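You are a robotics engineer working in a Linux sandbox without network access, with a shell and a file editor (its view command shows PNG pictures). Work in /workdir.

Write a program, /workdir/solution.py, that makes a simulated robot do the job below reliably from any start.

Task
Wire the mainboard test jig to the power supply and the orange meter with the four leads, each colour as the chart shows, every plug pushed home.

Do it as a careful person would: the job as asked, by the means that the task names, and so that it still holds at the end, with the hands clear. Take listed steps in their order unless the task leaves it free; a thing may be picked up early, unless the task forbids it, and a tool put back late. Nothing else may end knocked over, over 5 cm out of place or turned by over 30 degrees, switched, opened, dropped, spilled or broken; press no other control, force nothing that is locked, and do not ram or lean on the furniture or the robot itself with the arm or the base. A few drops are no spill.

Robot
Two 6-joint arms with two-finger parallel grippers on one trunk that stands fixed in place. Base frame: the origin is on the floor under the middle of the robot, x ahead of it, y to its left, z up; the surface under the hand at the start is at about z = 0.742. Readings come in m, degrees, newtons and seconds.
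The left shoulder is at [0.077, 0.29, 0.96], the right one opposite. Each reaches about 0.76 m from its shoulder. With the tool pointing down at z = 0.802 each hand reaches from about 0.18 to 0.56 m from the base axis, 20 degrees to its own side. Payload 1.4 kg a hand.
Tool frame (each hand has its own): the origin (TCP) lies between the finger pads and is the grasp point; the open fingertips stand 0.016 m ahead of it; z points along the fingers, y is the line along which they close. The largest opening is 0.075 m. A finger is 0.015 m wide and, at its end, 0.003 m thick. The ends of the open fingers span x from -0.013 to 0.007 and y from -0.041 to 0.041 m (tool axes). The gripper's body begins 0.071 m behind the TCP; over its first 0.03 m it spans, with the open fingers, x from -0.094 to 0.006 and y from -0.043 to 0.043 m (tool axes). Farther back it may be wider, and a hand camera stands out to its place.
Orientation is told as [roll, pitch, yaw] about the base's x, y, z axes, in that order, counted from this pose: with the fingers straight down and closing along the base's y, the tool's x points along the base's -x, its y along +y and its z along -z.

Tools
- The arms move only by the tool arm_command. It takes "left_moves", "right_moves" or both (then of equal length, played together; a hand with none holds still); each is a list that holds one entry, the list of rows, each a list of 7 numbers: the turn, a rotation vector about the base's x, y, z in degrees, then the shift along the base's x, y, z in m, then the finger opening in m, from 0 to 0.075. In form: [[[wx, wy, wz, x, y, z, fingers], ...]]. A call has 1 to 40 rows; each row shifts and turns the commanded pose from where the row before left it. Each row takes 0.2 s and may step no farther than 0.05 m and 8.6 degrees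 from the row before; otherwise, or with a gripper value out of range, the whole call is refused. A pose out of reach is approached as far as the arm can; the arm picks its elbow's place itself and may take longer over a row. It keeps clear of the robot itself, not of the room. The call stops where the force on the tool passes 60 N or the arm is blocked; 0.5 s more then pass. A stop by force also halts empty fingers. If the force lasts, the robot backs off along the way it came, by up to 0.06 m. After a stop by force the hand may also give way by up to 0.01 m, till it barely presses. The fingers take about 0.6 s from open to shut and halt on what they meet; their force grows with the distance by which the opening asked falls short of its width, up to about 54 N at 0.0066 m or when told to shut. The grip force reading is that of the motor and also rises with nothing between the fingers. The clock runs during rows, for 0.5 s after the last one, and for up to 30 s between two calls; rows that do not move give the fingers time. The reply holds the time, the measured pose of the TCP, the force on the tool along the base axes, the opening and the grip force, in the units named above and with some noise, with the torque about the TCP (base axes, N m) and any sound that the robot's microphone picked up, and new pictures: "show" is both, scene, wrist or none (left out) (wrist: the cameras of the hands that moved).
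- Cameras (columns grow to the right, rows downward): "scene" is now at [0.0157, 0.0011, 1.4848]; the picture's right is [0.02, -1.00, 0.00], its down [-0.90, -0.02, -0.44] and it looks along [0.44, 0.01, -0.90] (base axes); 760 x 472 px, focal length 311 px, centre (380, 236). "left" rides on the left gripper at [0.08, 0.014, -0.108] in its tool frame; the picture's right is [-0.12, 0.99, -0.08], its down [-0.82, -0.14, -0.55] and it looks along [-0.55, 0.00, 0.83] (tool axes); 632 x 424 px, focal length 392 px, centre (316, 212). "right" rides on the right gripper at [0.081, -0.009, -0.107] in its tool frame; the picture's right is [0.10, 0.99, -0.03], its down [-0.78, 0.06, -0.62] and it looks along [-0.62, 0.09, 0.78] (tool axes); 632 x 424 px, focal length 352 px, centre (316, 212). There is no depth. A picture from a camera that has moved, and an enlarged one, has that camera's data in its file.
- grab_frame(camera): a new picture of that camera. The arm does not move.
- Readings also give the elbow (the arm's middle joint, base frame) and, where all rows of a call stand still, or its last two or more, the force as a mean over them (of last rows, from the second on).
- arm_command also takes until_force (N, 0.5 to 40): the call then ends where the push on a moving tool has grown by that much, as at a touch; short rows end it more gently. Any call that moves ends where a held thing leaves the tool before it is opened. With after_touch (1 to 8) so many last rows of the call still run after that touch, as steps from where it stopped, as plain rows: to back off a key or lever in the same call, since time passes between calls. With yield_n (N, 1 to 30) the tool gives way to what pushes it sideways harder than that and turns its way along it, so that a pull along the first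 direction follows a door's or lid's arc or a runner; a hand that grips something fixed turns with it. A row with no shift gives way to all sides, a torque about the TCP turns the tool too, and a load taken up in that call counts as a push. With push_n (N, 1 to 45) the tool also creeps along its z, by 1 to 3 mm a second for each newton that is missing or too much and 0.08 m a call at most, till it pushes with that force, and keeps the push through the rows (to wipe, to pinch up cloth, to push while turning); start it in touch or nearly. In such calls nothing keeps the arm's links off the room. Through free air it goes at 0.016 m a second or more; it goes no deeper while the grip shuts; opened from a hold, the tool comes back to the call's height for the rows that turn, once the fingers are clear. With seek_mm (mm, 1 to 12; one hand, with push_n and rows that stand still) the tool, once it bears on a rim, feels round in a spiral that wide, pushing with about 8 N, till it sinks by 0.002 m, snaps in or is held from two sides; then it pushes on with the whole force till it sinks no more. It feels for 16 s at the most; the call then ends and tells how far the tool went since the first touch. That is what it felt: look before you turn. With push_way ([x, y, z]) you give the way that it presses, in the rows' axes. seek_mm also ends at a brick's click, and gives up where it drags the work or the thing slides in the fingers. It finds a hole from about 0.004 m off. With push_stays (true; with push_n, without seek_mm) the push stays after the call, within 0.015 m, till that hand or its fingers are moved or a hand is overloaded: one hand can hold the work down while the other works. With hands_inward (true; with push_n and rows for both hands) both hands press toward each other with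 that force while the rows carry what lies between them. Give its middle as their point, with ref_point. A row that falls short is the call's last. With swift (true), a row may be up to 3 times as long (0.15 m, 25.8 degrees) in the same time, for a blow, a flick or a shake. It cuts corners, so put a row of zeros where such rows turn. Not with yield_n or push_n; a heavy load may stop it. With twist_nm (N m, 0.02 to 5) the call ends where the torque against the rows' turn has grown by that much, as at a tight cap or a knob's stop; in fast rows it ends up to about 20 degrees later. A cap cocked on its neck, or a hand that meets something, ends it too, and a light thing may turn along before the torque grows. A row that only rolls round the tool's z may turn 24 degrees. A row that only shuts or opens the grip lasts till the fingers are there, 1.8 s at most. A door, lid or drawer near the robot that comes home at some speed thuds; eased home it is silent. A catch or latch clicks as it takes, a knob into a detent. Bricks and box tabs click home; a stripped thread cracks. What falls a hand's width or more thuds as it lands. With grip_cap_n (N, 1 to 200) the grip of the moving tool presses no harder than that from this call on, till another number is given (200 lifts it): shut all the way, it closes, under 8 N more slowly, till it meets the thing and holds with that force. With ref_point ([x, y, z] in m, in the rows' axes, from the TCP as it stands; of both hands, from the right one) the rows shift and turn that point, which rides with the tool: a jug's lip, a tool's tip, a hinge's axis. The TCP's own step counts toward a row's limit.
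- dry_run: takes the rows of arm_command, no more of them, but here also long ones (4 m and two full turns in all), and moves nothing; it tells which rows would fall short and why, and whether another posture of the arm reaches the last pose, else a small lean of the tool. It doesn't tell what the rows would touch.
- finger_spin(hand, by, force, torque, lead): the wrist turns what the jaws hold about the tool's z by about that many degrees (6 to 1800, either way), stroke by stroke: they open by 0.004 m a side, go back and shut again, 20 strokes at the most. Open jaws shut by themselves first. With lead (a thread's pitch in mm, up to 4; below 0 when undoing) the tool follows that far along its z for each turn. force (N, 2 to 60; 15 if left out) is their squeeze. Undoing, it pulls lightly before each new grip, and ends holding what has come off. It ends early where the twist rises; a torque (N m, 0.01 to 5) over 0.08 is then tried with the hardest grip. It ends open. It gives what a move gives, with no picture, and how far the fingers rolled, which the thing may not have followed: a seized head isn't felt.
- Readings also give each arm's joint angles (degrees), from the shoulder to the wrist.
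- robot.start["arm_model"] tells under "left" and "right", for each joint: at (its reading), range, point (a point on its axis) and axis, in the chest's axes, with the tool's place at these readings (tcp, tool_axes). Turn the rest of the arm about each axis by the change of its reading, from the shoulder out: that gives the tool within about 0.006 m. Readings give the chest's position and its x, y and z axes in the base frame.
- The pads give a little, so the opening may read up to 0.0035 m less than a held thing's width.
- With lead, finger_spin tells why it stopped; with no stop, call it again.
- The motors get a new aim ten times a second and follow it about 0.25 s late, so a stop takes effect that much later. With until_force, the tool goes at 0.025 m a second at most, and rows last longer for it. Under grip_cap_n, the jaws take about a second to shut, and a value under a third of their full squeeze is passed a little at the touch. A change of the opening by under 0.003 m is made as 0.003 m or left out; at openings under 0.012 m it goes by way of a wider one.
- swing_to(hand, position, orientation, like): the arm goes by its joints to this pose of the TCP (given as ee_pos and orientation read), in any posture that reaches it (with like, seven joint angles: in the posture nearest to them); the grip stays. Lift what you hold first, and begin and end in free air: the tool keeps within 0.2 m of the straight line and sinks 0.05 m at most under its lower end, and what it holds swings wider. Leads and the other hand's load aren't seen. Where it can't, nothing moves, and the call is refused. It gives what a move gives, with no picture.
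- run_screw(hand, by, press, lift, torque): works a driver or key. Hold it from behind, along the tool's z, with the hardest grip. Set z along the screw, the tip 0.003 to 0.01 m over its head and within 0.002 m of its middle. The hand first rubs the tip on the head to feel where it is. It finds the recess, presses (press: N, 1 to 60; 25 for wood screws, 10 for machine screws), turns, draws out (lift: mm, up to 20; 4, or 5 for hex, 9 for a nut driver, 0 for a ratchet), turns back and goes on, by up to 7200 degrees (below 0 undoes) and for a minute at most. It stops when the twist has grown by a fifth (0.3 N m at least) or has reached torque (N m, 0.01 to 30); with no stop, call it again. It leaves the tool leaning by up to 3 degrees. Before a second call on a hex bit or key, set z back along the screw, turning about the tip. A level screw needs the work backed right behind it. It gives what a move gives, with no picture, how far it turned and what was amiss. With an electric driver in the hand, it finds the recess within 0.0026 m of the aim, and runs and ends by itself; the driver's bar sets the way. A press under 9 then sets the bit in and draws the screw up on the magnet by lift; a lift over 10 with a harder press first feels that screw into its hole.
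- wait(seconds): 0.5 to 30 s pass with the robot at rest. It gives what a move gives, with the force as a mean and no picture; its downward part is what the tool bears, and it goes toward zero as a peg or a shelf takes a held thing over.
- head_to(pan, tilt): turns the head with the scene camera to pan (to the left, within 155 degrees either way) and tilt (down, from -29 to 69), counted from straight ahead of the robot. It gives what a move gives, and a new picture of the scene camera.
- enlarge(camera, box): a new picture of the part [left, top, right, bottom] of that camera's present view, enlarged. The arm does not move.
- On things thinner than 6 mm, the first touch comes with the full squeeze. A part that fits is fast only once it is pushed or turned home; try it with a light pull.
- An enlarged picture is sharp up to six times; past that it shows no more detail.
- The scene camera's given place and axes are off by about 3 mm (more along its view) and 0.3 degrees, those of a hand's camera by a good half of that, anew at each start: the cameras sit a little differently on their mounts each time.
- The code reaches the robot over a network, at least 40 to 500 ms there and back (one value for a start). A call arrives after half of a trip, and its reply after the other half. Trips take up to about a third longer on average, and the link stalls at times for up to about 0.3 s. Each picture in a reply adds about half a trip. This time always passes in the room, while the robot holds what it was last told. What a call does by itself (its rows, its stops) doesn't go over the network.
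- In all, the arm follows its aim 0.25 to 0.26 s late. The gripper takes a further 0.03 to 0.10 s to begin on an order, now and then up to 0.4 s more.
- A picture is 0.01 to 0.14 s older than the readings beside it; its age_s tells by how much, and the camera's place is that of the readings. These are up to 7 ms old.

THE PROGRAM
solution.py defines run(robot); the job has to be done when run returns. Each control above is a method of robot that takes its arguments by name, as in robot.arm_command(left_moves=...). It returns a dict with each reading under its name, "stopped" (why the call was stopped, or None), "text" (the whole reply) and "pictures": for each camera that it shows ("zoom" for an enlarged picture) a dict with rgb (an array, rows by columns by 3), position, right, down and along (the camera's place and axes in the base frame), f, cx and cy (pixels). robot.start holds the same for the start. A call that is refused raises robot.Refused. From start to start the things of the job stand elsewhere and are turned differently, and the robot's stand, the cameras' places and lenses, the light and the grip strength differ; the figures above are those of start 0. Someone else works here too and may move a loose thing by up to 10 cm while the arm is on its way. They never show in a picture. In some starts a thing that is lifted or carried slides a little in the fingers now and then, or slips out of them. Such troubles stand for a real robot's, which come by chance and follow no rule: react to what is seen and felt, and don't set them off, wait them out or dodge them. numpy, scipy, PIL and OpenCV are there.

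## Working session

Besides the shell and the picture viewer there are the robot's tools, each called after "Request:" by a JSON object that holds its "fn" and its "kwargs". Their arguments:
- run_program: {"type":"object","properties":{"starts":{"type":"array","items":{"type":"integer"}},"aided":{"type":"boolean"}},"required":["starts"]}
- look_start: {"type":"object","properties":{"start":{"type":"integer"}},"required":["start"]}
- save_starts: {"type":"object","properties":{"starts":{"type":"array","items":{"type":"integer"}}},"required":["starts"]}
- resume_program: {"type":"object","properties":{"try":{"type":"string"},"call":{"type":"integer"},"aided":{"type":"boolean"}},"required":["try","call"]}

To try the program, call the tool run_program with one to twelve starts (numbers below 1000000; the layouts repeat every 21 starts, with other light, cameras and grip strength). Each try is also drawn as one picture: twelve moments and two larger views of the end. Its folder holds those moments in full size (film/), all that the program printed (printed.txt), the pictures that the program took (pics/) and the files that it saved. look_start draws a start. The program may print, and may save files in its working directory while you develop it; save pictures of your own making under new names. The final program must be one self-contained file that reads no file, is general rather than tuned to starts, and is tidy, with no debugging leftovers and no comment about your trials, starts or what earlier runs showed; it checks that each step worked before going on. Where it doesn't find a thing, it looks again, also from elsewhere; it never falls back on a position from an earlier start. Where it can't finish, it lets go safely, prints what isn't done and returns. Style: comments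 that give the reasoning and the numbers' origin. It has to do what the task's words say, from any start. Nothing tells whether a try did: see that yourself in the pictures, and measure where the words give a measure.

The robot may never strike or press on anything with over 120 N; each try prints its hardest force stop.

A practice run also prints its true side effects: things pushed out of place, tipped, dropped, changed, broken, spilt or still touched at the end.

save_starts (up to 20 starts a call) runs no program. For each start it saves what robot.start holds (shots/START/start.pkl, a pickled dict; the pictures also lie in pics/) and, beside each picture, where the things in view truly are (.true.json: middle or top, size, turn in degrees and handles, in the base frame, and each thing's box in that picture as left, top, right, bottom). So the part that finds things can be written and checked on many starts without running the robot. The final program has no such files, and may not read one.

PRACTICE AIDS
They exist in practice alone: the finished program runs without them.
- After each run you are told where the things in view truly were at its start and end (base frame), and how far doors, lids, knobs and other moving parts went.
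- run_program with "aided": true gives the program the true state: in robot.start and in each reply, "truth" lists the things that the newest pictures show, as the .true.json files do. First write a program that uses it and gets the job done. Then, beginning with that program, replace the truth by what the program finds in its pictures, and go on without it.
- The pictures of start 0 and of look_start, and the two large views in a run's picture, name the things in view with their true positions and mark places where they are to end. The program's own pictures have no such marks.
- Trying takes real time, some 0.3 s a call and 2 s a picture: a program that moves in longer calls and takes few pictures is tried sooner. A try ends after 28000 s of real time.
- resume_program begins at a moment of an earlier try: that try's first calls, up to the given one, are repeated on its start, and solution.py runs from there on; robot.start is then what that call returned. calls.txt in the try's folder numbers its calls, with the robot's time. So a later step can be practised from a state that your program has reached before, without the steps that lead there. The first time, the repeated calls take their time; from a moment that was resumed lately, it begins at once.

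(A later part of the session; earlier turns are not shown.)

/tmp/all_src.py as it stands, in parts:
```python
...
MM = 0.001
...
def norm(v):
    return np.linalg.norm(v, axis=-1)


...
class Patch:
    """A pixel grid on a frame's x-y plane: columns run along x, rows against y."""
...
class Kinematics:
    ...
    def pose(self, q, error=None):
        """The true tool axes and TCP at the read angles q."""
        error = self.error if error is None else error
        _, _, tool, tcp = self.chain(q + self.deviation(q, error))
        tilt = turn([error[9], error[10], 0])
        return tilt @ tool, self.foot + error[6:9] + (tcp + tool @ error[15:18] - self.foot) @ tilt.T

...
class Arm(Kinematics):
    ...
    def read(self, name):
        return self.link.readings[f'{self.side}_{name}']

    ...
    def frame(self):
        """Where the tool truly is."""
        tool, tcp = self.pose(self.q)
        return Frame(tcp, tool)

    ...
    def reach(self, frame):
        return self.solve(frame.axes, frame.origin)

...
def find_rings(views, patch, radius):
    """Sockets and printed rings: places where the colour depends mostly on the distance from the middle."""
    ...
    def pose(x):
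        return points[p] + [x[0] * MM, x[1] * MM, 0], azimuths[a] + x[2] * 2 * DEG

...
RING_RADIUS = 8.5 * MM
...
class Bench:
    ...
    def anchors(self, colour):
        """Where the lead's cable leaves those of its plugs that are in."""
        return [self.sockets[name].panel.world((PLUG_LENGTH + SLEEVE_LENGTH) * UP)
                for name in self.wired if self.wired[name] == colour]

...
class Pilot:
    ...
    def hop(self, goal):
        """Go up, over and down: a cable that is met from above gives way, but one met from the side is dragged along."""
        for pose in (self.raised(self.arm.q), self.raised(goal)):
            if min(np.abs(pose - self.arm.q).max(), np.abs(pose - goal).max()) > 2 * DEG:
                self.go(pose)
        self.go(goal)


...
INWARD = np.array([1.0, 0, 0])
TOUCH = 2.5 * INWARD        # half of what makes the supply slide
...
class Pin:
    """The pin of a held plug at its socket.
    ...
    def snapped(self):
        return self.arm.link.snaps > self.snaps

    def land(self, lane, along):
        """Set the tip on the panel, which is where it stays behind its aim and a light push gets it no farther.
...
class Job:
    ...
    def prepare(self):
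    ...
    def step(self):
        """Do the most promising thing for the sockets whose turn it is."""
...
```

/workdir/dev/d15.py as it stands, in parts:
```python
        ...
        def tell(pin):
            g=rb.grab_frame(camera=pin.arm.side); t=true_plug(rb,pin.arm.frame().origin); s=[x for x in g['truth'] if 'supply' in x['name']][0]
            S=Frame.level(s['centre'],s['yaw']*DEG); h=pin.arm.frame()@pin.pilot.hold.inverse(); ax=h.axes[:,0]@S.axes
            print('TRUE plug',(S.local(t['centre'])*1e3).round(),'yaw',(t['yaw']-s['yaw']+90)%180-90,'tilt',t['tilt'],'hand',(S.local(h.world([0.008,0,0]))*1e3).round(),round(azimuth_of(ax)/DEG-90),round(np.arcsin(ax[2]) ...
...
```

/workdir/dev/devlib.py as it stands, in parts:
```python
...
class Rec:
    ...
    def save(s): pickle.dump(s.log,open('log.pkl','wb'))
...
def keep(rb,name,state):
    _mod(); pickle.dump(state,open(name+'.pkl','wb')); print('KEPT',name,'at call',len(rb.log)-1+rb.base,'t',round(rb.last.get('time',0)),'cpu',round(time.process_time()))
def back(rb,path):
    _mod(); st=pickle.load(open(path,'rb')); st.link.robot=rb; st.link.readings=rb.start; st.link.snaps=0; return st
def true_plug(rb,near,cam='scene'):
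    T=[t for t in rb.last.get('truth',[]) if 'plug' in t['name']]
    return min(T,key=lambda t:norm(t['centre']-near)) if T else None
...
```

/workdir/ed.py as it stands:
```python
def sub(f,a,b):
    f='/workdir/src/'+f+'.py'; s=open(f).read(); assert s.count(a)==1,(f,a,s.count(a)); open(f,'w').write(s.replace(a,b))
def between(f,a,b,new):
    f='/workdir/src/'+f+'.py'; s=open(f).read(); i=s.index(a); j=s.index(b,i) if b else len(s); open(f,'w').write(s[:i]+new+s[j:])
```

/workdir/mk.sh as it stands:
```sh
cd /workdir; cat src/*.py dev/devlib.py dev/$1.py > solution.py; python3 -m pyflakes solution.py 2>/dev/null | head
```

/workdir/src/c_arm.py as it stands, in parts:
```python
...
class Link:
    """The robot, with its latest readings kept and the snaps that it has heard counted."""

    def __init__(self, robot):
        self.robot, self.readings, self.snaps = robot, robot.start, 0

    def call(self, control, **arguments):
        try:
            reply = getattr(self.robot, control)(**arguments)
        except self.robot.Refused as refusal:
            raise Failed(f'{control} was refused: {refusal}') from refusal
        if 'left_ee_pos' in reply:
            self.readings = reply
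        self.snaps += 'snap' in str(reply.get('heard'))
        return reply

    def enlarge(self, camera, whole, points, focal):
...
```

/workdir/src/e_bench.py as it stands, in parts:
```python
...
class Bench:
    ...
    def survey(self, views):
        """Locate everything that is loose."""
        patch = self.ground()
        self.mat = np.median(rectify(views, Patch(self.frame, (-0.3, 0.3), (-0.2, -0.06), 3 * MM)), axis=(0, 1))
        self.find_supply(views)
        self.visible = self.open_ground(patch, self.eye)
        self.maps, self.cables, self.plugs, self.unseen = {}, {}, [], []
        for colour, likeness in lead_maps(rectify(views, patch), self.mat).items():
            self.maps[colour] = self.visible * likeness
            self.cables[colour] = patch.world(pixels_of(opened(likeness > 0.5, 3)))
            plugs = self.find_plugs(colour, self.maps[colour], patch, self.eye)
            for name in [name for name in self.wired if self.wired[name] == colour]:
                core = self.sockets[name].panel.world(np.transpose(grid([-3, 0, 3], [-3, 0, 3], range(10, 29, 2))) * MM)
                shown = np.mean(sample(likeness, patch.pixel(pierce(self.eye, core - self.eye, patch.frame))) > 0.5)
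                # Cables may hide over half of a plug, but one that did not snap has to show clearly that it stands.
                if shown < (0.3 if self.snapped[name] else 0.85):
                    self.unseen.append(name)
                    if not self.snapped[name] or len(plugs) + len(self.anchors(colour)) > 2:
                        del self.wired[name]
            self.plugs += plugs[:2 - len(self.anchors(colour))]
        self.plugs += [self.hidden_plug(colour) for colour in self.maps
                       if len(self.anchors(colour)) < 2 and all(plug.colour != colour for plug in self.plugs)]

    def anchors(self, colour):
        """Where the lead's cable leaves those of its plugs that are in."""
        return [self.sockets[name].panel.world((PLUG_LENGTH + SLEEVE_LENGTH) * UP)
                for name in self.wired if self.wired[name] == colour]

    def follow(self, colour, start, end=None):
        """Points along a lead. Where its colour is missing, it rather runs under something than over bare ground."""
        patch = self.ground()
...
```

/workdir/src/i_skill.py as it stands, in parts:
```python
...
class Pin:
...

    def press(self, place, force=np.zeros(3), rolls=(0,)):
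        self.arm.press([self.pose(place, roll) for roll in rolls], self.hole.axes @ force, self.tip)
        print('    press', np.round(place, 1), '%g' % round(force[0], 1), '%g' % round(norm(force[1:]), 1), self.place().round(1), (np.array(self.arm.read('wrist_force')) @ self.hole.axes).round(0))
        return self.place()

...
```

```bash
cd /workdir && cat > /tmp/e1.py <<'E'
import sys; sys.path.insert(0,'/workdir')
from ed import *
# pops and bare rings
sub('c_arm','''    """The robot, with its latest readings kept and the snaps that it has heard counted."""

    def __init__(self, robot):
        self.robot, self.readings, self.snaps = robot, robot.start, 0
''','''    """The robot, with its latest readings kept. It counts the plugs that it hears snap in and pop out."""

    def __init__(self, robot):
        self.robot, self.readings, self.snaps, self.pops = robot, robot.start, 0, 0
''')
sub('c_arm','''        self.snaps += 'snap' in str(reply.get('heard'))
''','''        self.snaps += 'snap' in str(reply.get('heard'))
        self.pops += 'pop' in str(reply.get('heard'))
''')
sub('e_bench','''                    self.unseen.append(name)
                    if not self.snapped[name] or len(plugs) + len(self.anchors(colour)) > 2:
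                        del self.wired[name]
''','''                    self.unseen.append(name)
                    spare = len(plugs) + len(self.anchors(colour)) > 2
                    if spare or self.link.pops or not self.snapped[name] or self.is_bare(views, name):
                        del self.wired[name]
''')
sub('e_bench','''                       if len(self.anchors(colour)) < 2 and all(plug.colour != colour for plug in self.plugs)]
''','''                       if len(self.anchors(colour)) < 2 and all(plug.colour != colour for plug in self.plugs)]
        self.link.pops = 0

    def is_bare(self, views, name):
        """A bare socket's ring scores over 0.7, what is left of it round a plug 0.63 at most."""
        patch = Patch(self.sockets[name].panel, (-0.02, 0.02), (-0.02, 0.02), 0.8 * MM)
        return any(ring.score > 0.7 and norm(ring.point - patch.frame.origin) < 8 * MM
                   for ring in find_rings(views, patch, self.scale * RING_RADIUS))
''')
sub('i_skill','''    def press(self, place, force=np.zeros(3), rolls=(0,)):''','''    def felt(self):
        """The force with which the tip presses, as far as the motors can tell."""
        return -np.array(self.arm.read('wrist_force')) @ self.hole.axes

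    def press(self, place, force=np.zeros(3), rolls=(0,)):''')
E
python3 /tmp/e1.py; sed -i 's/st.link.snaps=0;/st.link.snaps=0; st.link.pops=0;/' dev/devlib.py
cat > dev/d16.py <<'E'
def run(robot):
    rb=Rec(robot)
    def sweep(self, lane, along, step, limit, probe):
        self.land(lane, along)
        aim, place, trail, top, lifts = np.array([self.surface, lane, along]), self.place(), [], 0, 0
        while True:
            before, place = place, self.press(aim, TOUCH)
            top=max(top,self.felt()[2])
            if self.felt()[2] > limit and place[0] - self.surface < 1.5:
                if probe and self.press(place, 5*INWARD, (7,-7,0))[0] - self.surface > 2: return True, top, lifts
                self.press(aim - 1.5*INWARD); lifts+=1
                place = self.press(aim, TOUCH)
            lag = aim[2] - place[2]
            trail.append([place[0], lag])
            self.surface, drag = np.median(trail[:-2] or trail, axis=0)
            if (place[0] - self.surface > 1.5 and lag - drag > 2.5) or lag > 10:
                return True, top, lifts
            if place[2] - 0.6 * lag > 5:
                return False, top, lifts
            steer = 0.25 * np.clip(place[2] - before[2], 0, 2) * (lane - place[1])
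            aim[1:] = np.clip(aim[1] + steer, lane - 3, lane + 3), aim[2] + step
    def insert(self, twist):
        self.pilot.hop(self.arm.reach(self.pose([-24, 0, -10]))); rnd=np.random.default_rng(1)
        mid=1.1 if self.pilot.hold.axes[0,0]>0 else 0
        plan=[(v,l) for l in (0,-0.8,0.8,-1.6,1.6,-2.4,2.4) for v in 'AB']+[('C',l) for l in (0,-0.8,0.8,-1.6,1.6)]
        for v,l in plan:
            self.expected=(-8,12)
            caught,top,lifts=sweep(self,mid+l,rnd.uniform(-11,-9),*{'A':(2,5,False),'B':(1.5,5,True),'C':(2,99,False)}[v])
            at=self.place(); depth=at[0]-self.surface
            for _ in range(2):
                if caught and depth<5: depth=self.press(self.place(),5*INWARD,(7,-7,0))[0]-self.surface
            self.press(self.place()); self.press([-24,*self.place()[1:]]); self.press([-24,0,-10])
            g=rb.grab_frame(camera=self.arm.side); t=true_plug(rb,self.arm.frame().origin); m=[x for x in g['truth'] if 'orange meter'==x['name']]
            print('TRIAL',v,l,int(caught),'%.1f'%depth,'%.0f'%top,lifts,'%.1f %.1f %.1f'%(self.surface,*at[1:]),t and t['tilt'],m and m[0]['tilt'],int(self.snapped()))
            if self.snapped(): break
        raise KeyError
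    Pin.insert=insert
    try:
        job=Job(rb); job.prepare(); keep(rb,'s0',job)
        job.open_sockets=lambda:['meter COM','meter V']
        for i in range(4): job.step()
    except Exception:
        import traceback; print(traceback.format_exc()[-200:])
    finally:
        rb.save(); print(' '*3000)
E
bash mk.sh d16
```

```text
(no output)
```

Request:
{"fn": "run_program", "kwargs": {"starts": [87,88,89,85,90,91,93,94], "aided": true}}

```text
start 87: the program ran to its end; ended at 1760 s after 1290 calls; force stops 0; side effects: none; picture: runs/064_start87/film.png
truly, at the start (base frame, m): red patch lead middle [0.358, -0.004, 0.744]; red banana plug middle [0.313, 0.218, 0.745], turned -14.0 degrees; red banana plug middle [0.418, -0.229, 0.745], turned 6.0 degrees; yellow patch lead middle [0.369, -0.036, 0.744]; yellow banana plug middle [0.421, 0.18, 0.745], turned -42.0 degrees; yellow banana plug middle [0.336, -0.261, 0.745], turned -12.0 degrees; black patch lead middle [0.364, 0.175, 0.742]; black banana plug middle [0.392, 0.41, 0.745], turned -7.0 degrees; black banana plug middle [0.336, -0.059, 0.745], turned -7.0 degrees; blue patch lead middle [0.368, -0.175, 0.744]; blue banana plug middle [0.349, 0.058, 0.749], turned 13.0 degrees; blue banana plug middle [0.366, -0.411, 0.745], turned 0.0 degrees; small power supply middle [0.543, 0.281, 0.8], turned -132.0 degrees; orange meter middle [0.532, -0.305, 0.757], turned -92.0 degrees
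truly, at the end (base frame, m): red patch lead middle [0.437, -0.065, 0.762]; red banana plug middle [0.337, 0.057, 0.746], turned -176.0 degrees; red banana plug middle [0.431, -0.141, 0.75], turned 126.0 degrees; yellow patch lead middle [0.386, -0.145, 0.743]; yellow banana plug middle [0.414, 0.051, 0.745], turned -4.0 degrees; yellow banana plug middle [0.274, -0.13, 0.745], turned -159.0 degrees; black patch lead middle [0.366, 0.175, 0.742]; black banana plug middle [0.392, 0.41, 0.745], turned -7.0 degrees; black banana plug middle [0.357, -0.06, 0.745], turned 4.0 degrees; blue patch lead middle [0.381, -0.292, 0.756]; blue banana plug middle [0.317, -0.262, 0.748], turned -49.0 degrees; blue banana plug middle [0.332, -0.143, 0.745], turned 7.0 degrees; door lever middle [0.132, 0.645, 1.02], turned to -0.0 degrees (shut 0.0, open 40.0)
truly, parts that move: door lever turns from 0 (shut) to 40 (open) degrees: -0 at the start, -0 to -0 on the way, -0 at the end

start 88: the program ran to its end; ended at 1061 s after 769 calls; force stops 0; side effects: rig blue lead b is still touched; picture: runs/064_start88/film.png
truly, at the start (base frame, m): red patch lead middle [0.396, -0.115, 0.75]; red banana plug middle [0.44, 0.108, 0.752], turned -4.0 degrees; red banana plug middle [0.353, -0.307, 0.752], turned 51.0 degrees; yellow patch lead middle [0.37, -0.177, 0.75]; yellow banana plug middle [0.397, 0.029, 0.753], turned 7.0 degrees; yellow banana plug middle [0.352, -0.387, 0.752], turned 38.0 degrees; black patch lead middle [0.36, 0.047, 0.749]; black banana plug middle [0.398, 0.273, 0.752], turned -2.0 degrees; black banana plug middle [0.276, -0.168, 0.752], turned -13.0 degrees; blue patch lead middle [0.312, -0.202, 0.749]; blue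 banana plug middle [0.381, 0.023, 0.752], turned -21.0 degrees; blue banana plug middle [0.29, -0.434, 0.752], turned 7.0 degrees; orange meter middle [0.474, -0.433, 0.764], turned -100.0 degrees; small power supply middle [0.564, 0.124, 0.808], turned -73.0 degrees
truly, at the end (base frame, m): red patch lead middle [0.396, -0.115, 0.75]; red banana plug middle [0.44, 0.108, 0.752], turned -4.0 degrees; red banana plug middle [0.352, -0.308, 0.752], turned 50.0 degrees; yellow patch lead middle [0.37, -0.177, 0.75]; yellow banana plug middle [0.397, 0.029, 0.753], turned 7.0 degrees; yellow banana plug middle [0.352, -0.387, 0.752], turned 38.0 degrees; black patch lead middle [0.36, 0.047, 0.749]; black banana plug middle [0.398, 0.273, 0.752], turned -2.0 degrees; black banana plug middle [0.276, -0.168, 0.752], turned -13.0 degrees; blue patch lead middle [0.419, -0.31, 0.795]; blue banana plug middle [0.249, -0.236, 0.752], turned 88.0 degrees; blue banana plug middle [0.41, -0.422, 0.821], turned -104.0 degrees; orange meter middle [0.473, -0.433, 0.764], turned -100.0 degrees; door lever middle [0.208, 0.562, 1.027], turned to -0.0 degrees (shut 0.0, open 40.0)
truly, parts that move: door lever turns from 0 (shut) to 40 (open) degrees: -0 at the start, -0 to -0 on the way, -0 at the end

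start 89: the program ran to its end; ended at 1037 s after 662 calls; force stops 0; side effects: rig blue lead b is still touched; picture: runs/064_start89/film.png
truly, at the start (base frame, m): red patch lead middle [0.395, 0.058, 0.75]; red banana plug middle [0.406, 0.291, 0.751], turned 3.0 degrees; red banana plug middle [0.398, -0.17, 0.756], turned 15.0 degrees; yellow patch lead middle [0.4, -0.018, 0.75]; yellow banana plug middle [0.394, 0.209, 0.751], turned 15.0 degrees; yellow banana plug middle [0.404, -0.249, 0.751], turned 2.0 degrees; black patch lead middle [0.387, 0.133, 0.749]; black banana plug middle [0.34, 0.363, 0.751], turned 10.0 degrees; black banana plug middle [0.435, -0.096, 0.751], turned 13.0 degrees; blue patch lead middle [0.4, -0.094, 0.75]; blue banana plug middle [0.372, 0.136, 0.751], turned 0.0 degrees; blue banana plug middle [0.441, -0.323, 0.751], turned 1.0 degrees; small power supply middle [0.536, 0.316, 0.806], turned -73.0 degrees; orange meter middle [0.537, -0.218, 0.763], turned -92.0 degrees
truly, at the end (base frame, m): red patch lead middle [0.394, 0.052, 0.749]; red banana plug middle [0.407, 0.286, 0.751], turned -4.0 degrees; red banana plug middle [0.409, -0.178, 0.751], turned 15.0 degrees; yellow patch lead middle [0.403, -0.022, 0.751]; yellow banana plug middle [0.394, 0.209, 0.751], turned 4.0 degrees; yellow banana plug middle [0.404, -0.251, 0.751], turned 3.0 degrees; black patch lead middle [0.386, 0.133, 0.749]; black banana plug middle [0.34, 0.363, 0.751], turned 10.0 degrees; black banana plug middle [0.435, -0.096, 0.751], turned 12.0 degrees; blue patch lead middle [0.346, -0.197, 0.799]; blue banana plug middle [0.279, -0.038, 0.751], turned -137.0 degrees; blue banana plug middle [0.489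, -0.224, 0.821], turned 8.0 degrees; orange meter middle [0.536, -0.218, 0.763], turned -92.0 degrees

start 85: the program ran to its end; ended at 874 s after 710 calls; force stops 0; side effects: rig blue lead b is still touched; picture: runs/064_start85/film.png
truly, at the start (base frame, m): red patch lead middle [0.391, 0.231, 0.745]; red banana plug middle [0.345, 0.438, 0.748], turned 45.0 degrees; red banana plug middle [0.425, 0.009, 0.748], turned 23.0 degrees; yellow patch lead middle [0.36, 0.015, 0.745]; yellow banana plug middle [0.28, 0.216, 0.748], turned 37.0 degrees; yellow banana plug middle [0.344, -0.211, 0.748], turned -28.0 degrees; black patch lead middle [0.262, 0.137, 0.747]; black banana plug middle [0.279, 0.35, 0.749], turned 22.0 degrees; black banana plug middle [0.326, -0.071, 0.748], turned 33.0 degrees; blue patch lead middle [0.356, 0.082, 0.746]; blue banana plug middle [0.281, 0.301, 0.748], turned 19.0 degrees; blue banana plug middle [0.475, -0.118, 0.748], turned 30.0 degrees; small power supply middle [0.508, 0.439, 0.804], turned -102.0 degrees; orange meter middle [0.566, -0.149, 0.76], turned -82.0 degrees
truly, at the end (base frame, m): red patch lead middle [0.391, 0.231, 0.745]; red banana plug middle [0.345, 0.438, 0.748], turned 45.0 degrees; red banana plug middle [0.425, 0.009, 0.748], turned 23.0 degrees; yellow patch lead middle [0.383, 0.011, 0.747]; yellow banana plug middle [0.307, 0.202, 0.749], turned 46.0 degrees; yellow banana plug middle [0.344, -0.211, 0.748], turned -28.0 degrees; black patch lead middle [0.277, 0.128, 0.745]; black banana plug middle [0.299, 0.348, 0.748], turned 22.0 degrees; black banana plug middle [0.327, -0.074, 0.748], turned 45.0 degrees; blue patch lead middle [0.468,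 -0.116, 0.793]; blue banana plug middle [0.436, -0.273, 0.748], turned 163.0 degrees; blue banana plug middle [0.503, -0.163, 0.815], turned -66.0 degrees; orange meter middle [0.565, -0.149, 0.76], turned -82.0 degrees

start 90: the program ran to its end; ended at 838 s after 671 calls; force stops 0; side effects: rig blue lead a is still touched; picture: runs/064_start90/film.png
truly, at the start (base frame, m): red patch lead middle [0.385, 0.296, 0.734]; red banana plug middle [0.329, 0.527, 0.737], turned 15.0 degrees; red banana plug middle [0.453, 0.068, 0.737], turned 15.0 degrees; yellow patch lead middle [0.431, 0.022, 0.734]; yellow banana plug middle [0.331, 0.19, 0.737], turned 40.0 degrees; yellow banana plug middle [0.479, -0.167, 0.737], turned -7.0 degrees; black patch lead middle [0.317, 0.156, 0.735]; black banana plug middle [0.326, 0.349, 0.737], turned 47.0 degrees; black banana plug middle [0.337, -0.052, 0.737], turned 33.0 degrees; blue patch lead middle [0.358, 0.008, 0.735]; blue banana plug middle [0.26, 0.209, 0.737], turned -7.0 degrees; blue banana plug middle [0.515, -0.167, 0.738], turned 36.0 degrees; small power supply middle [0.502, 0.457, 0.796], turned -105.0 degrees
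truly, at the end (base frame, m): red patch lead middle [0.385, 0.296, 0.734]; red banana plug middle [0.329, 0.527, 0.737], turned 15.0 degrees; red banana plug middle [0.453, 0.068, 0.737], turned 15.0 degrees; yellow patch lead middle [0.439, 0.017, 0.734]; yellow banana plug middle [0.331, 0.19, 0.737], turned 39.0 degrees; yellow banana plug middle [0.48, -0.171, 0.737], turned -26.0 degrees; black patch lead middle [0.316, 0.156, 0.735]; black banana plug middle [0.326, 0.349, 0.737], turned 47.0 degrees; black banana plug middle [0.337, -0.052, 0.737], turned 33.0 degrees; blue patch lead middle [0.496, -0.228, 0.782]; blue banana plug middle [0.554, -0.12, 0.809], turned 175.0 degrees; blue banana plug middle [0.364, -0.226, 0.737], turned 103.0 degrees; orange meter middle [0.603, -0.144, 0.782], turned -115.0 degrees

start 91: the program ran to its end; ended at 909 s after 723 calls; force stops 0; side effects: rig blue lead b is still touched; picture: runs/064_start91/film.png
truly, at the start (base frame, m): red patch lead middle [0.46, -0.018, 0.747]; red banana plug middle [0.442, -0.255, 0.75], turned -4.0 degrees; yellow patch lead middle [0.438, -0.153, 0.749]; yellow banana plug middle [0.498, 0.063, 0.75], turned -36.0 degrees; yellow banana plug middle [0.434, -0.381, 0.749], turned 8.0 degrees; black patch lead middle [0.324, 0.026, 0.746]; black banana plug middle [0.416, 0.215, 0.749], turned -62.0 degrees; black banana plug middle [0.362, -0.197, 0.749], turned 12.0 degrees; blue patch lead middle [0.297, -0.244, 0.746]; blue banana plug middle [0.407, -0.048, 0.749], turned -63.0 degrees; blue banana plug middle [0.247, -0.463, 0.749], turned 10.0 degrees; orange meter middle [0.548, -0.388, 0.762], turned -98.0 degrees; small power supply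 middle [0.628, 0.147, 0.808], turned -76.0 degrees
truly, at the end (base frame, m): red patch lead middle [0.46, -0.018, 0.747]; red banana plug middle [0.48, 0.219, 0.749], turned -5.0 degrees; red banana plug middle [0.442, -0.255, 0.749], turned -4.0 degrees; yellow patch lead middle [0.438, -0.153, 0.749]; yellow banana plug middle [0.498, 0.063, 0.75], turned -36.0 degrees; yellow banana plug middle [0.434, -0.382, 0.749], turned 7.0 degrees; black patch lead middle [0.431, -0.021, 0.75]; black banana plug middle [0.412, 0.208, 0.749], turned -17.0 degrees; black banana plug middle [0.384, -0.228, 0.75], turned -50.0 degrees; blue patch lead middle [0.423, -0.337, 0.792]; blue banana plug middle [0.266, -0.432, 0.749], turned -21.0 degrees; blue banana plug middle [0.494, -0.39, 0.825], turned -10.0 degrees; orange meter middle [0.548, -0.388, 0.762], turned -98.0 degrees; door lever middle [0.254, 0.599, 1.024], turned to -0.0 degrees (shut 0.0, open 40.0)
truly, parts that move: door lever turns from 0 (shut) to 40 (open) degrees: -0 at the start, -0 to -0 on the way, -0 at the end

start 93: the program ran to its end; ended at 1618 s after 1353 calls; force stops 0; side effects: rig blue lead a is still touched; picture: runs/064_start93/film.png
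truly, at the start (base frame, m): red patch lead middle [0.444, 0.029, 0.742]; red banana plug middle [0.469, 0.261, 0.745], turned -11.0 degrees; red banana plug middle [0.384, -0.175, 0.745], turned -67.0 degrees; yellow patch lead middle [0.38, -0.215, 0.742]; yellow banana plug middle [0.401, 0.019, 0.745], turned -5.0 degrees; yellow banana plug middle [0.36, -0.45, 0.745], turned -5.0 degrees; black patch lead middle [0.326, 0.059, 0.743]; black banana plug middle [0.396, 0.271, 0.745], turned -30.0 degrees; black banana plug middle [0.339, -0.169, 0.745], turned 1.0 degrees; blue patch lead middle [0.291, -0.139, 0.742]; blue banana plug middle [0.351, 0.074, 0.745], turned 6.0 degrees; blue banana plug middle [0.259, -0.363, 0.745], turned -14.0 degrees; orange meter middle [0.461, -0.387, 0.757], turned -104.0 degrees; small power supply middle [0.592, 0.193, 0.8], turned -97.0 degrees
truly, at the end (base frame, m): red patch lead middle [0.444, 0.029, 0.742]; red banana plug middle [0.469, 0.261, 0.745], turned -11.0 degrees; red banana plug middle [0.384, -0.175, 0.745], turned -67.0 degrees; yellow patch lead middle [0.38, -0.215, 0.742]; yellow banana plug middle [0.401, 0.019, 0.745], turned -5.0 degrees; yellow banana plug middle [0.36, -0.45, 0.745], turned -5.0 degrees; black patch lead middle [0.342, 0.051, 0.742]; black banana plug middle [0.397, 0.274, 0.745], turned -26.0 degrees; black banana plug middle [0.34, -0.183, 0.745], turned -1.0 degrees; blue patch lead middle [0.376, -0.356, 0.793]; blue banana plug middle [0.399, -0.374, 0.814], turned 83.0 degrees; blue banana plug middle [0.303, -0.181, 0.745], turned 152.0 degrees; orange meter middle [0.46, -0.387, 0.757], turned -104.0 degrees; door lever middle [0.277, 0.626, 1.02], turned to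 -0.0 degrees (shut 0.0, open 40.0)
truly, parts that move: door lever turns from 0 (shut) to 40 (open) degrees: -0 at the start, -0 to -0 on the way, -0 at the end

start 94: the program ran to its end; ended at 925 s after 564 calls; force stops 0; side effects: rig blue lead a is still touched; picture: runs/064_start94/film.png
truly, at the start (base frame, m): red patch lead middle [0.345, 0.049, 0.744]; red banana plug middle [0.323, 0.267, 0.747], turned 13.0 degrees; red banana plug middle [0.437, -0.141, 0.747], turned 49.0 degrees; yellow patch lead middle [0.365, -0.186, 0.744]; yellow banana plug middle [0.421, 0.023, 0.747], turned -8.0 degrees; yellow banana plug middle [0.437, -0.355, 0.747], turned 71.0 degrees; black patch lead middle [0.298, 0.125, 0.744]; black banana plug middle [0.271, 0.361, 0.747], turned 6.0 degrees; black banana plug middle [0.325, -0.111, 0.747], turned 6.0 degrees; blue patch lead middle [0.251, -0.095, 0.743]; blue banana plug middle [0.266, 0.131, 0.747], turned 10.0 degrees; blue banana plug middle [0.278, -0.304, 0.747], turned 42.0 degrees; small power supply middle [0.482, 0.319, 0.806], turned -27.0 degrees; orange meter middle [0.536, -0.269, 0.759], turned -85.0 degrees
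truly, at the end (base frame, m): red patch lead middle [0.345, 0.049, 0.744]; red banana plug middle [0.323, 0.267, 0.747], turned 13.0 degrees; red banana plug middle [0.437, -0.141, 0.747], turned 49.0 degrees; yellow patch lead middle [0.366, -0.186, 0.744]; yellow banana plug middle [0.421, 0.023, 0.747], turned -8.0 degrees; yellow banana plug middle [0.437, -0.355, 0.747], turned 71.0 degrees; black patch lead middle [0.298, 0.125, 0.744]; black banana plug middle [0.271, 0.361, 0.747], turned 6.0 degrees; black banana plug middle [0.325, -0.111, 0.747], turned 6.0 degrees; blue patch lead middle [0.39, -0.229, 0.803]; blue banana plug middle [0.483, -0.282, 0.821], turned -177.0 degrees; blue banana plug middle [0.268, -0.357, 0.747], turned -110.0 degrees; orange meter middle [0.517, -0.325, 0.797], turned -142.0 degrees
```

```bash
cd /workdir; for r in runs/064_*; do echo $r $(grep "^meter.*array" $r/printed.txt | sed 's/.*(\x27/(/' | tr '\n' ' '); grep 'TRIAL\|^meter.*:\|heard' $r/printed.txt | sed 's/TRIAL //' | cut -c1-60 | awk '{printf "%s%s", $0, (NR%5?" | ":"\n")}'; echo; done
```

```text
runs/064_start85 (right', 0.0, array([0.87, 0. , 0.48]))
A 0 1 5.1 12 2 -0.5 0.9 -0.6 0 0 0 | B 0 1 5.4 10 3 -0.6 2.2 -1.0 0 0 0 | A -0.8 1 5.5 12 4 -0.4 0.3 -1.1 0 0 0 | B -0.8 1 5.3 11 3 -0.5 -0.1 -0.7 1 0 0 | A 0.8 1 5.7 13 4 -0.5 2.0 -0.5 1 0 0
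B 0.8 1 7.1 10 2 -0.2 1.5 -0.2 2 0 0 | A -1.6 1 5.0 11 4 -0.4 0.4 0.4 2 0 0 | B -1.6 1 6.7 12 4 -0.4 1.0 0.6 2 0 0 | A 1.6 1 5.2 13 3 -0.4 2.0 0.7 3 0 0 | B 1.6 1 5.2 12 4 -0.4 1.8 1.4 3 0 0
A -2.4 0 0.3 13 5 -0.4 -1.4 6.6 4 0 0 | B -2.4 1 5.4 11 5 -0.2 -0.4 1.5 4 0 0 | A 2.4 0 -0.2 13 5 -0.3 3.6 6.3 5 0 0 | B 2.4 1 5.0 13 4 -0.2 2.3 2.4 5 0 0 | C 0 1 7.1 14 0 -0.0 1.4 2.7 5 0 0
C -0.8 1 4.8 14 0 -0.1 1.5 2.8 6 0 0 | C 0.8 1 4.7 12 0 0.0 1.8 3.6 6 0 0 | C -1.6 1 3.2 13 0 -0.2 -0.1 3.8 7 0 0 | C 1.6 1 3.7 14 0 0.4 1.8 4.6 8 0 0 | 
runs/064_start87 (right', 0.0, array([0.87, 0. , 0.48])) (right', 0.0, array([0.87, 0. , 0.48])) (right', 0.0, array([0.87, 0. , 0.48]))
A 0 1 5.3 14 3 0.1 1.5 -1.2 1 0 0 | B 0 1 6.9 12 1 0.2 1.5 -1.9 1 0 0 | A -0.8 1 6.8 12 3 -0.2 0.4 -1.3 2 0 0 | B -0.8 1 6.1 9 3 -0.2 0.8 -0.9 2 0 0 | A 0.8 1 6.1 11 4 -0.1 0.4 -0.6 3 0 0
B 0.8 1 5.9 14 5 0.1 1.4 0.4 3 0 0 | A -1.6 1 5.8 11 2 -0.1 0.6 0.4 4 0 0 | B -1.6 1 6.2 12 4 0.1 0.5 1.0 4 0 0 | A 1.6 1 7.3 12 5 0.1 2.0 2.3 5 0 0 | B 1.6 0 -0.2 11 8 0.0 2.4 9.1 7 0 0
A -2.4 0 2.1 12 7 0.4 0.5 6.3 13 0 0 | B -2.4 0 1.1 12 16 1.4 -0.7 9.9 19 0 0 | A 2.4 1 20.8 6 1 5.5 3.5 -15.3 18 0 0 | meter COM: the pin did not meet the panel where it should, s | A 0 1 4.8 12 4 -1.1 -0.1 2.6 6 0 0
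B 0 1 5.5 13 8 -0.8 0.2 6.1 11 0 0 | A -0.8 0 1.2 12 8 -0.3 0.6 7.1 19 0 0 | B -0.8 1 2.1 16 5 13.9 -0.2 -2.3 39 0 0 | meter COM: the pin did not meet the panel where it should, s | A 0 1 6.8 13 3 -0.4 0.9 -1.2 1 0 0
B 0 1 5.3 7 1 -0.5 0.8 -2.0 1 0 0 | A -0.8 1 5.2 12 5 -0.2 0.9 0.4 3 0 0 | B -0.8 1 7.2 11 2 -0.5 -0.2 0.7 4 0 0 | A 0.8 0 -0.0 12 5 -0.3 2.2 5.4 5 0 0 | B 0.8 1 5.5 12 7 -0.5 0.6 1.7 5 0 0
A -1.6 1 5.1 12 6 0.1 0.0 5.8 11 0 0 | B -1.6 0 1.0 12 6 0.2 -0.1 5.9 13 0 0 | A 1.6 0 1.1 11 9 1.5 0.9 6.2 22 0 0 | meter COM: the pin did not meet the panel where it should, s | 
runs/064_start88 (right', 0.0, array([0.87, 0. , 0.48]))
A 0 1 4.5 12 2 0.6 0.9 0.2 0 0 0 | B 0 1 6.6 15 4 0.8 1.2 0.1 1 0 0 | A -0.8 1 3.9 17 4 0.3 0.5 -0.4 0 0 0 | B -0.8 1 4.2 13 4 0.2 1.1 -0.7 1 0 0 | A 0.8 1 5.6 17 4 0.4 2.1 0.5 1 0 0
B 0.8 1 4.8 12 3 0.4 2.1 0.4 1 0 0 | A -1.6 1 4.1 15 4 0.3 1.3 0.6 2 0 0 | B -1.6 1 3.5 16 6 0.1 0.7 1.3 2 0 0 | A 1.6 1 5.0 13 3 0.3 1.5 1.2 2 0 0 | B 1.6 1 4.8 13 5 0.3 1.6 1.5 3 0 0
A -2.4 0 0.6 18 5 0.2 -1.5 8.8 3 0 0 | B -2.4 0 -0.1 11 5 0.3 -1.0 6.5 4 0 0 | A 2.4 1 3.0 17 6 0.3 2.5 4.5 5 0 0 | B 2.4 0 -0.1 16 7 0.4 3.5 6.7 5 0 0 | C 0 1 4.4 20 0 1.0 1.7 5.1 7 0 0
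C -0.8 1 4.1 19 0 0.9 0.3 6.1 8 0 0 | C 0.8 1 2.8 15 0 0.9 1.8 6.4 9 0 0 | C -1.6 1 2.8 19 0 0.9 1.1 7.2 11 0 0 | C 1.6 0 0.4 17 0 1.4 2.1 6.0 12 0 0 | 
runs/064_start89 (right', 0.3, array([-0.64, 0. , 0.77]))
A 0 1 9.1 7 2 -1.7 0.4 0.8 1 0 0 | B 0 1 9.3 6 2 -1.5 0.6 0.5 1 0 0 | A -0.8 1 9.6 6 2 -1.7 0.3 1.1 0 0 0 | B -0.8 1 7.6 6 2 -1.4 0.8 -3.3 1 0 0 | A 0.8 1 9.5 8 1 -1.6 0.7 0.9 1 0 0
B 0.8 1 9.6 6 2 -1.6 0.8 1.3 1 0 0 | A -1.6 1 9.2 7 2 -1.7 0.1 0.9 1 0 0 | B -1.6 1 9.6 7 3 -1.2 -0.3 0.4 1 0 0 | A 1.6 1 8.9 7 2 -1.7 1.0 0.8 1 0 0 | B 1.6 1 9.2 7 2 -2.1 1.0 1.3 1 0 0
A -2.4 0 0.2 8 3 -1.8 -1.4 6.3 1 0 0 | B -2.4 1 9.6 7 1 -1.6 -0.0 1.3 1 0 0 | A 2.4 0 -0.0 8 7 -1.4 2.9 8.3 2 0 0 | B 2.4 0 0.3 6 3 -1.5 3.1 4.7 1 0 0 | C 0 1 8.0 9 0 -1.8 1.1 4.6 2 0 0
C -0.8 1 7.8 13 0 -1.2 0.1 5.1 3 0 0 | C 0.8 1 8.2 11 0 -1.8 1.2 3.2 3 0 0 | C -1.6 1 7.7 13 0 -1.1 -0.1 5.6 3 0 0 | C 1.6 1 8.2 10 0 -1.8 1.3 3.5 4 0 0 | 
runs/064_start90 (right', 0.3, array([-0.64, 0. , 0.77]))
A 0 1 9.0 7 1 2.0 2.0 2.5 1 0 0 | B 0 1 7.7 5 1 1.7 2.0 1.3 1 0 0 | A -0.8 0 0.0 6 2 1.7 -0.9 8.2 0 0 0 | B -0.8 0 0.1 7 3 2.0 -0.1 10.5 1 0 0 | A 0.8 1 9.2 6 2 2.0 2.4 2.1 1 0 0
B 0.8 1 7.7 6 1 1.6 2.3 1.7 1 0 0 | A -1.6 0 -0.8 9 3 2.8 -3.5 10.2 1 0 0 | B -1.6 1 9.1 9 2 2.1 1.3 3.2 3 8 0 | A 1.6 1 4.4 0 0 -6.3 5.4 -4.0 4 5 0 | B 1.6 1 7.9 14 0 -7.4 3.2 -16.7 4 6 0
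A -2.4 1 12.7 7 2 -2.4 -0.3 5.3 3 5 0 | B -2.4 1 2.9 5 0 -2.9 -0.6 -3.8 2 5 0 | A 2.4 1 1.7 11 6 -2.3 4.8 5.6 3 5 0 | B 2.4 0 -0.1 6 2 -2.5 7.3 6.2 3 4 0 | C 0 1 1.1 14 0 -1.1 6.6 3.6 3 4 0
C -0.8 1 0.8 16 0 -0.3 2.2 4.6 3 4 0 | C 0.8 1 0.8 15 0 -0.3 5.0 4.5 3 4 0 | C -1.6 1 1.0 14 0 0.2 3.3 4.6 4 5 0 | C 1.6 1 0.9 16 0 0.3 3.2 6.1 3 3 0 | 
runs/064_start91 (right', 0.2, array([-0.64, 0. , 0.77]))
A 0 1 5.2 6 1 -0.7 -0.2 2.0 1 0 0 | B 0 1 5.3 6 1 -0.6 -0.1 1.7 0 0 0 | A -0.8 1 5.7 8 2 -0.2 -0.2 2.1 0 0 0 | B -0.8 1 6.1 6 2 -0.5 -0.6 1.7 0 0 0 | A 0.8 1 6.0 7 2 -0.3 0.1 1.8 0 0 0
B 0.8 1 5.7 7 3 -0.2 0.3 1.3 1 0 0 | A -1.6 1 5.5 7 2 -0.5 -0.3 2.1 0 0 0 | B -1.6 1 6.1 6 3 0.2 -0.5 2.0 1 0 0 | A 1.6 1 6.0 6 3 -0.3 0.1 2.1 0 0 0 | B 1.6 1 6.4 7 3 -0.3 0.4 -0.8 1 0 0
A -2.4 1 5.8 6 2 -0.7 -0.5 2.9 1 0 0 | B -2.4 1 5.9 7 3 -0.4 -0.5 2.2 1 0 0 | A 2.4 0 -0.0 7 4 0.1 3.1 5.6 1 0 0 | B 2.4 1 5.6 6 2 -0.2 0.4 2.1 2 0 0 | C 0 1 5.5 12 0 -0.1 0.2 4.8 2 0 0
C -0.8 1 6.1 11 0 0.1 -0.4 5.2 3 0 0 | C 0.8 1 5.3 13 0 0.2 0.1 6.8 3 0 0 | C -1.6 1 5.2 13 0 0.0 -1.4 7.0 4 0 0 | C 1.6 1 5.9 11 0 -0.4 0.5 7.3 4 0 0 | 
runs/064_start93 (right', 0.0, array([0.87, 0. , 0.48])) (right', 0.0, array([0.87, 0. , 0.48]))
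A 0 1 5.2 15 2 0.0 0.5 -1.4 0 0 0 | B 0 1 3.7 8 1 -0.1 0.8 -2.7 0 0 0 | A -0.8 1 3.7 15 2 -0.2 -0.4 -1.7 0 0 0 | B -0.8 1 3.4 13 3 -0.1 0.4 -1.4 1 0 0 | A 0.8 0 -0.1 18 5 -0.0 1.7 7.0 1 0 0
B 0.8 1 7.7 12 3 0.1 0.8 -0.9 1 0 0 | A -1.6 1 5.0 18 2 -0.1 0.1 -1.1 1 0 0 | B -1.6 1 5.3 17 5 0.0 -0.1 -0.8 2 0 0 | A 1.6 0 0.2 19 4 0.0 3.5 7.9 2 0 0 | B 1.6 0 0.2 12 7 -0.1 3.3 6.4 3 0 0
A -2.4 1 3.8 14 5 -0.1 0.4 0.6 3 0 0 | B -2.4 1 4.7 17 5 0.3 -0.3 0.8 4 0 0 | A 2.4 0 0.2 18 6 -0.2 3.8 8.2 4 0 0 | B 2.4 0 0.3 13 5 -0.1 4.9 7.6 5 0 0 | C 0 1 5.9 20 0 0.5 0.3 3.6 7 0 0
C -0.8 0 1.7 19 0 0.5 0.8 8.0 15 0 0 | meter COM: the pin did not meet the panel where it should, s | A 0 1 7.1 13 2 0.0 1.1 -1.9 4 0 0 | B 0 1 6.3 12 3 0.1 0.4 -1.7 4 0 0 | A -0.8 1 6.2 18 4 0.1 0.2 -1.4 4 0 0
B -0.8 1 6.2 12 2 0.2 -1.0 -1.7 3 0 0 | A 0.8 1 6.0 15 3 -0.1 0.7 -1.4 3 0 0 | B 0.8 0 -0.3 11 5 -0.1 1.7 6.1 3 0 0 | A -1.6 1 6.6 15 3 0.3 -0.9 -0.9 3 0 0 | B -1.6 1 5.4 18 4 0.2 -0.3 -0.9 2 0 0
A 1.6 0 0.1 15 8 0.1 2.4 7.4 2 0 0 | B 1.6 0 0.4 16 6 -0.0 1.8 9.9 1 0 0 | A -2.4 1 6.8 16 4 -0.1 -0.7 -0.0 1 0 0 | B -2.4 1 3.0 13 5 -0.2 -1.1 0.5 1 0 0 | A 2.4 0 -0.3 19 7 0.2 1.1 5.1 0 0 0
B 2.4 0 -0.0 17 11 0.3 3.2 6.3 1 0 0 | C 0 0 0.1 17 0 -0.1 1.3 5.6 1 0 0 | C -0.8 1 5.2 15 0 0.3 -1.1 1.8 1 0 0 | C 0.8 0 -0.2 15 0 0.2 2.3 6.7 2 0 0 | C -1.6 1 8.0 20 0 0.5 -0.5 2.4 2 0 0
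C 1.6 1 7.1 19 0 0.7 0.6 3.2 4 0 0 | 
runs/064_start94 (right', 0.2, array([-0.64, 0. , 0.77]))
A 0 1 8.4 7 2 2.7 -0.1 0.7 2 5 0 | B 0 1 3.6 6 0 -3.0 2.4 -8.9 1 3 0 | A -0.8 1 3.1 4 0 -0.6 -0.9 -8.6 0 3 0 | B -0.8 1 2.3 12 9 -0.7 1.2 2.5 1 2 0 | A 0.8 0 -0.6 9 5 0.5 4.0 10.9 1 2 0
B 0.8 0 0.2 8 4 1.3 -0.5 5.1 1 2 0 | A -1.6 0 0.3 7 3 0.9 -2.4 7.1 1 2 0 | B -1.6 1 1.4 12 6 1.2 -3.0 0.2 1 1 0 | A 1.6 0 0.2 8 5 2.1 1.5 8.1 1 1 0 | B 1.6 0 0.3 6 4 1.7 2.0 6.1 1 1 0
A -2.4 1 1.0 13 8 2.7 -2.6 3.6 2 1 0 |   [553] heard snap stopped None | B -2.4 0 1.0 7 7 3.6 -2.9 7.8 2 1 1 | 
```

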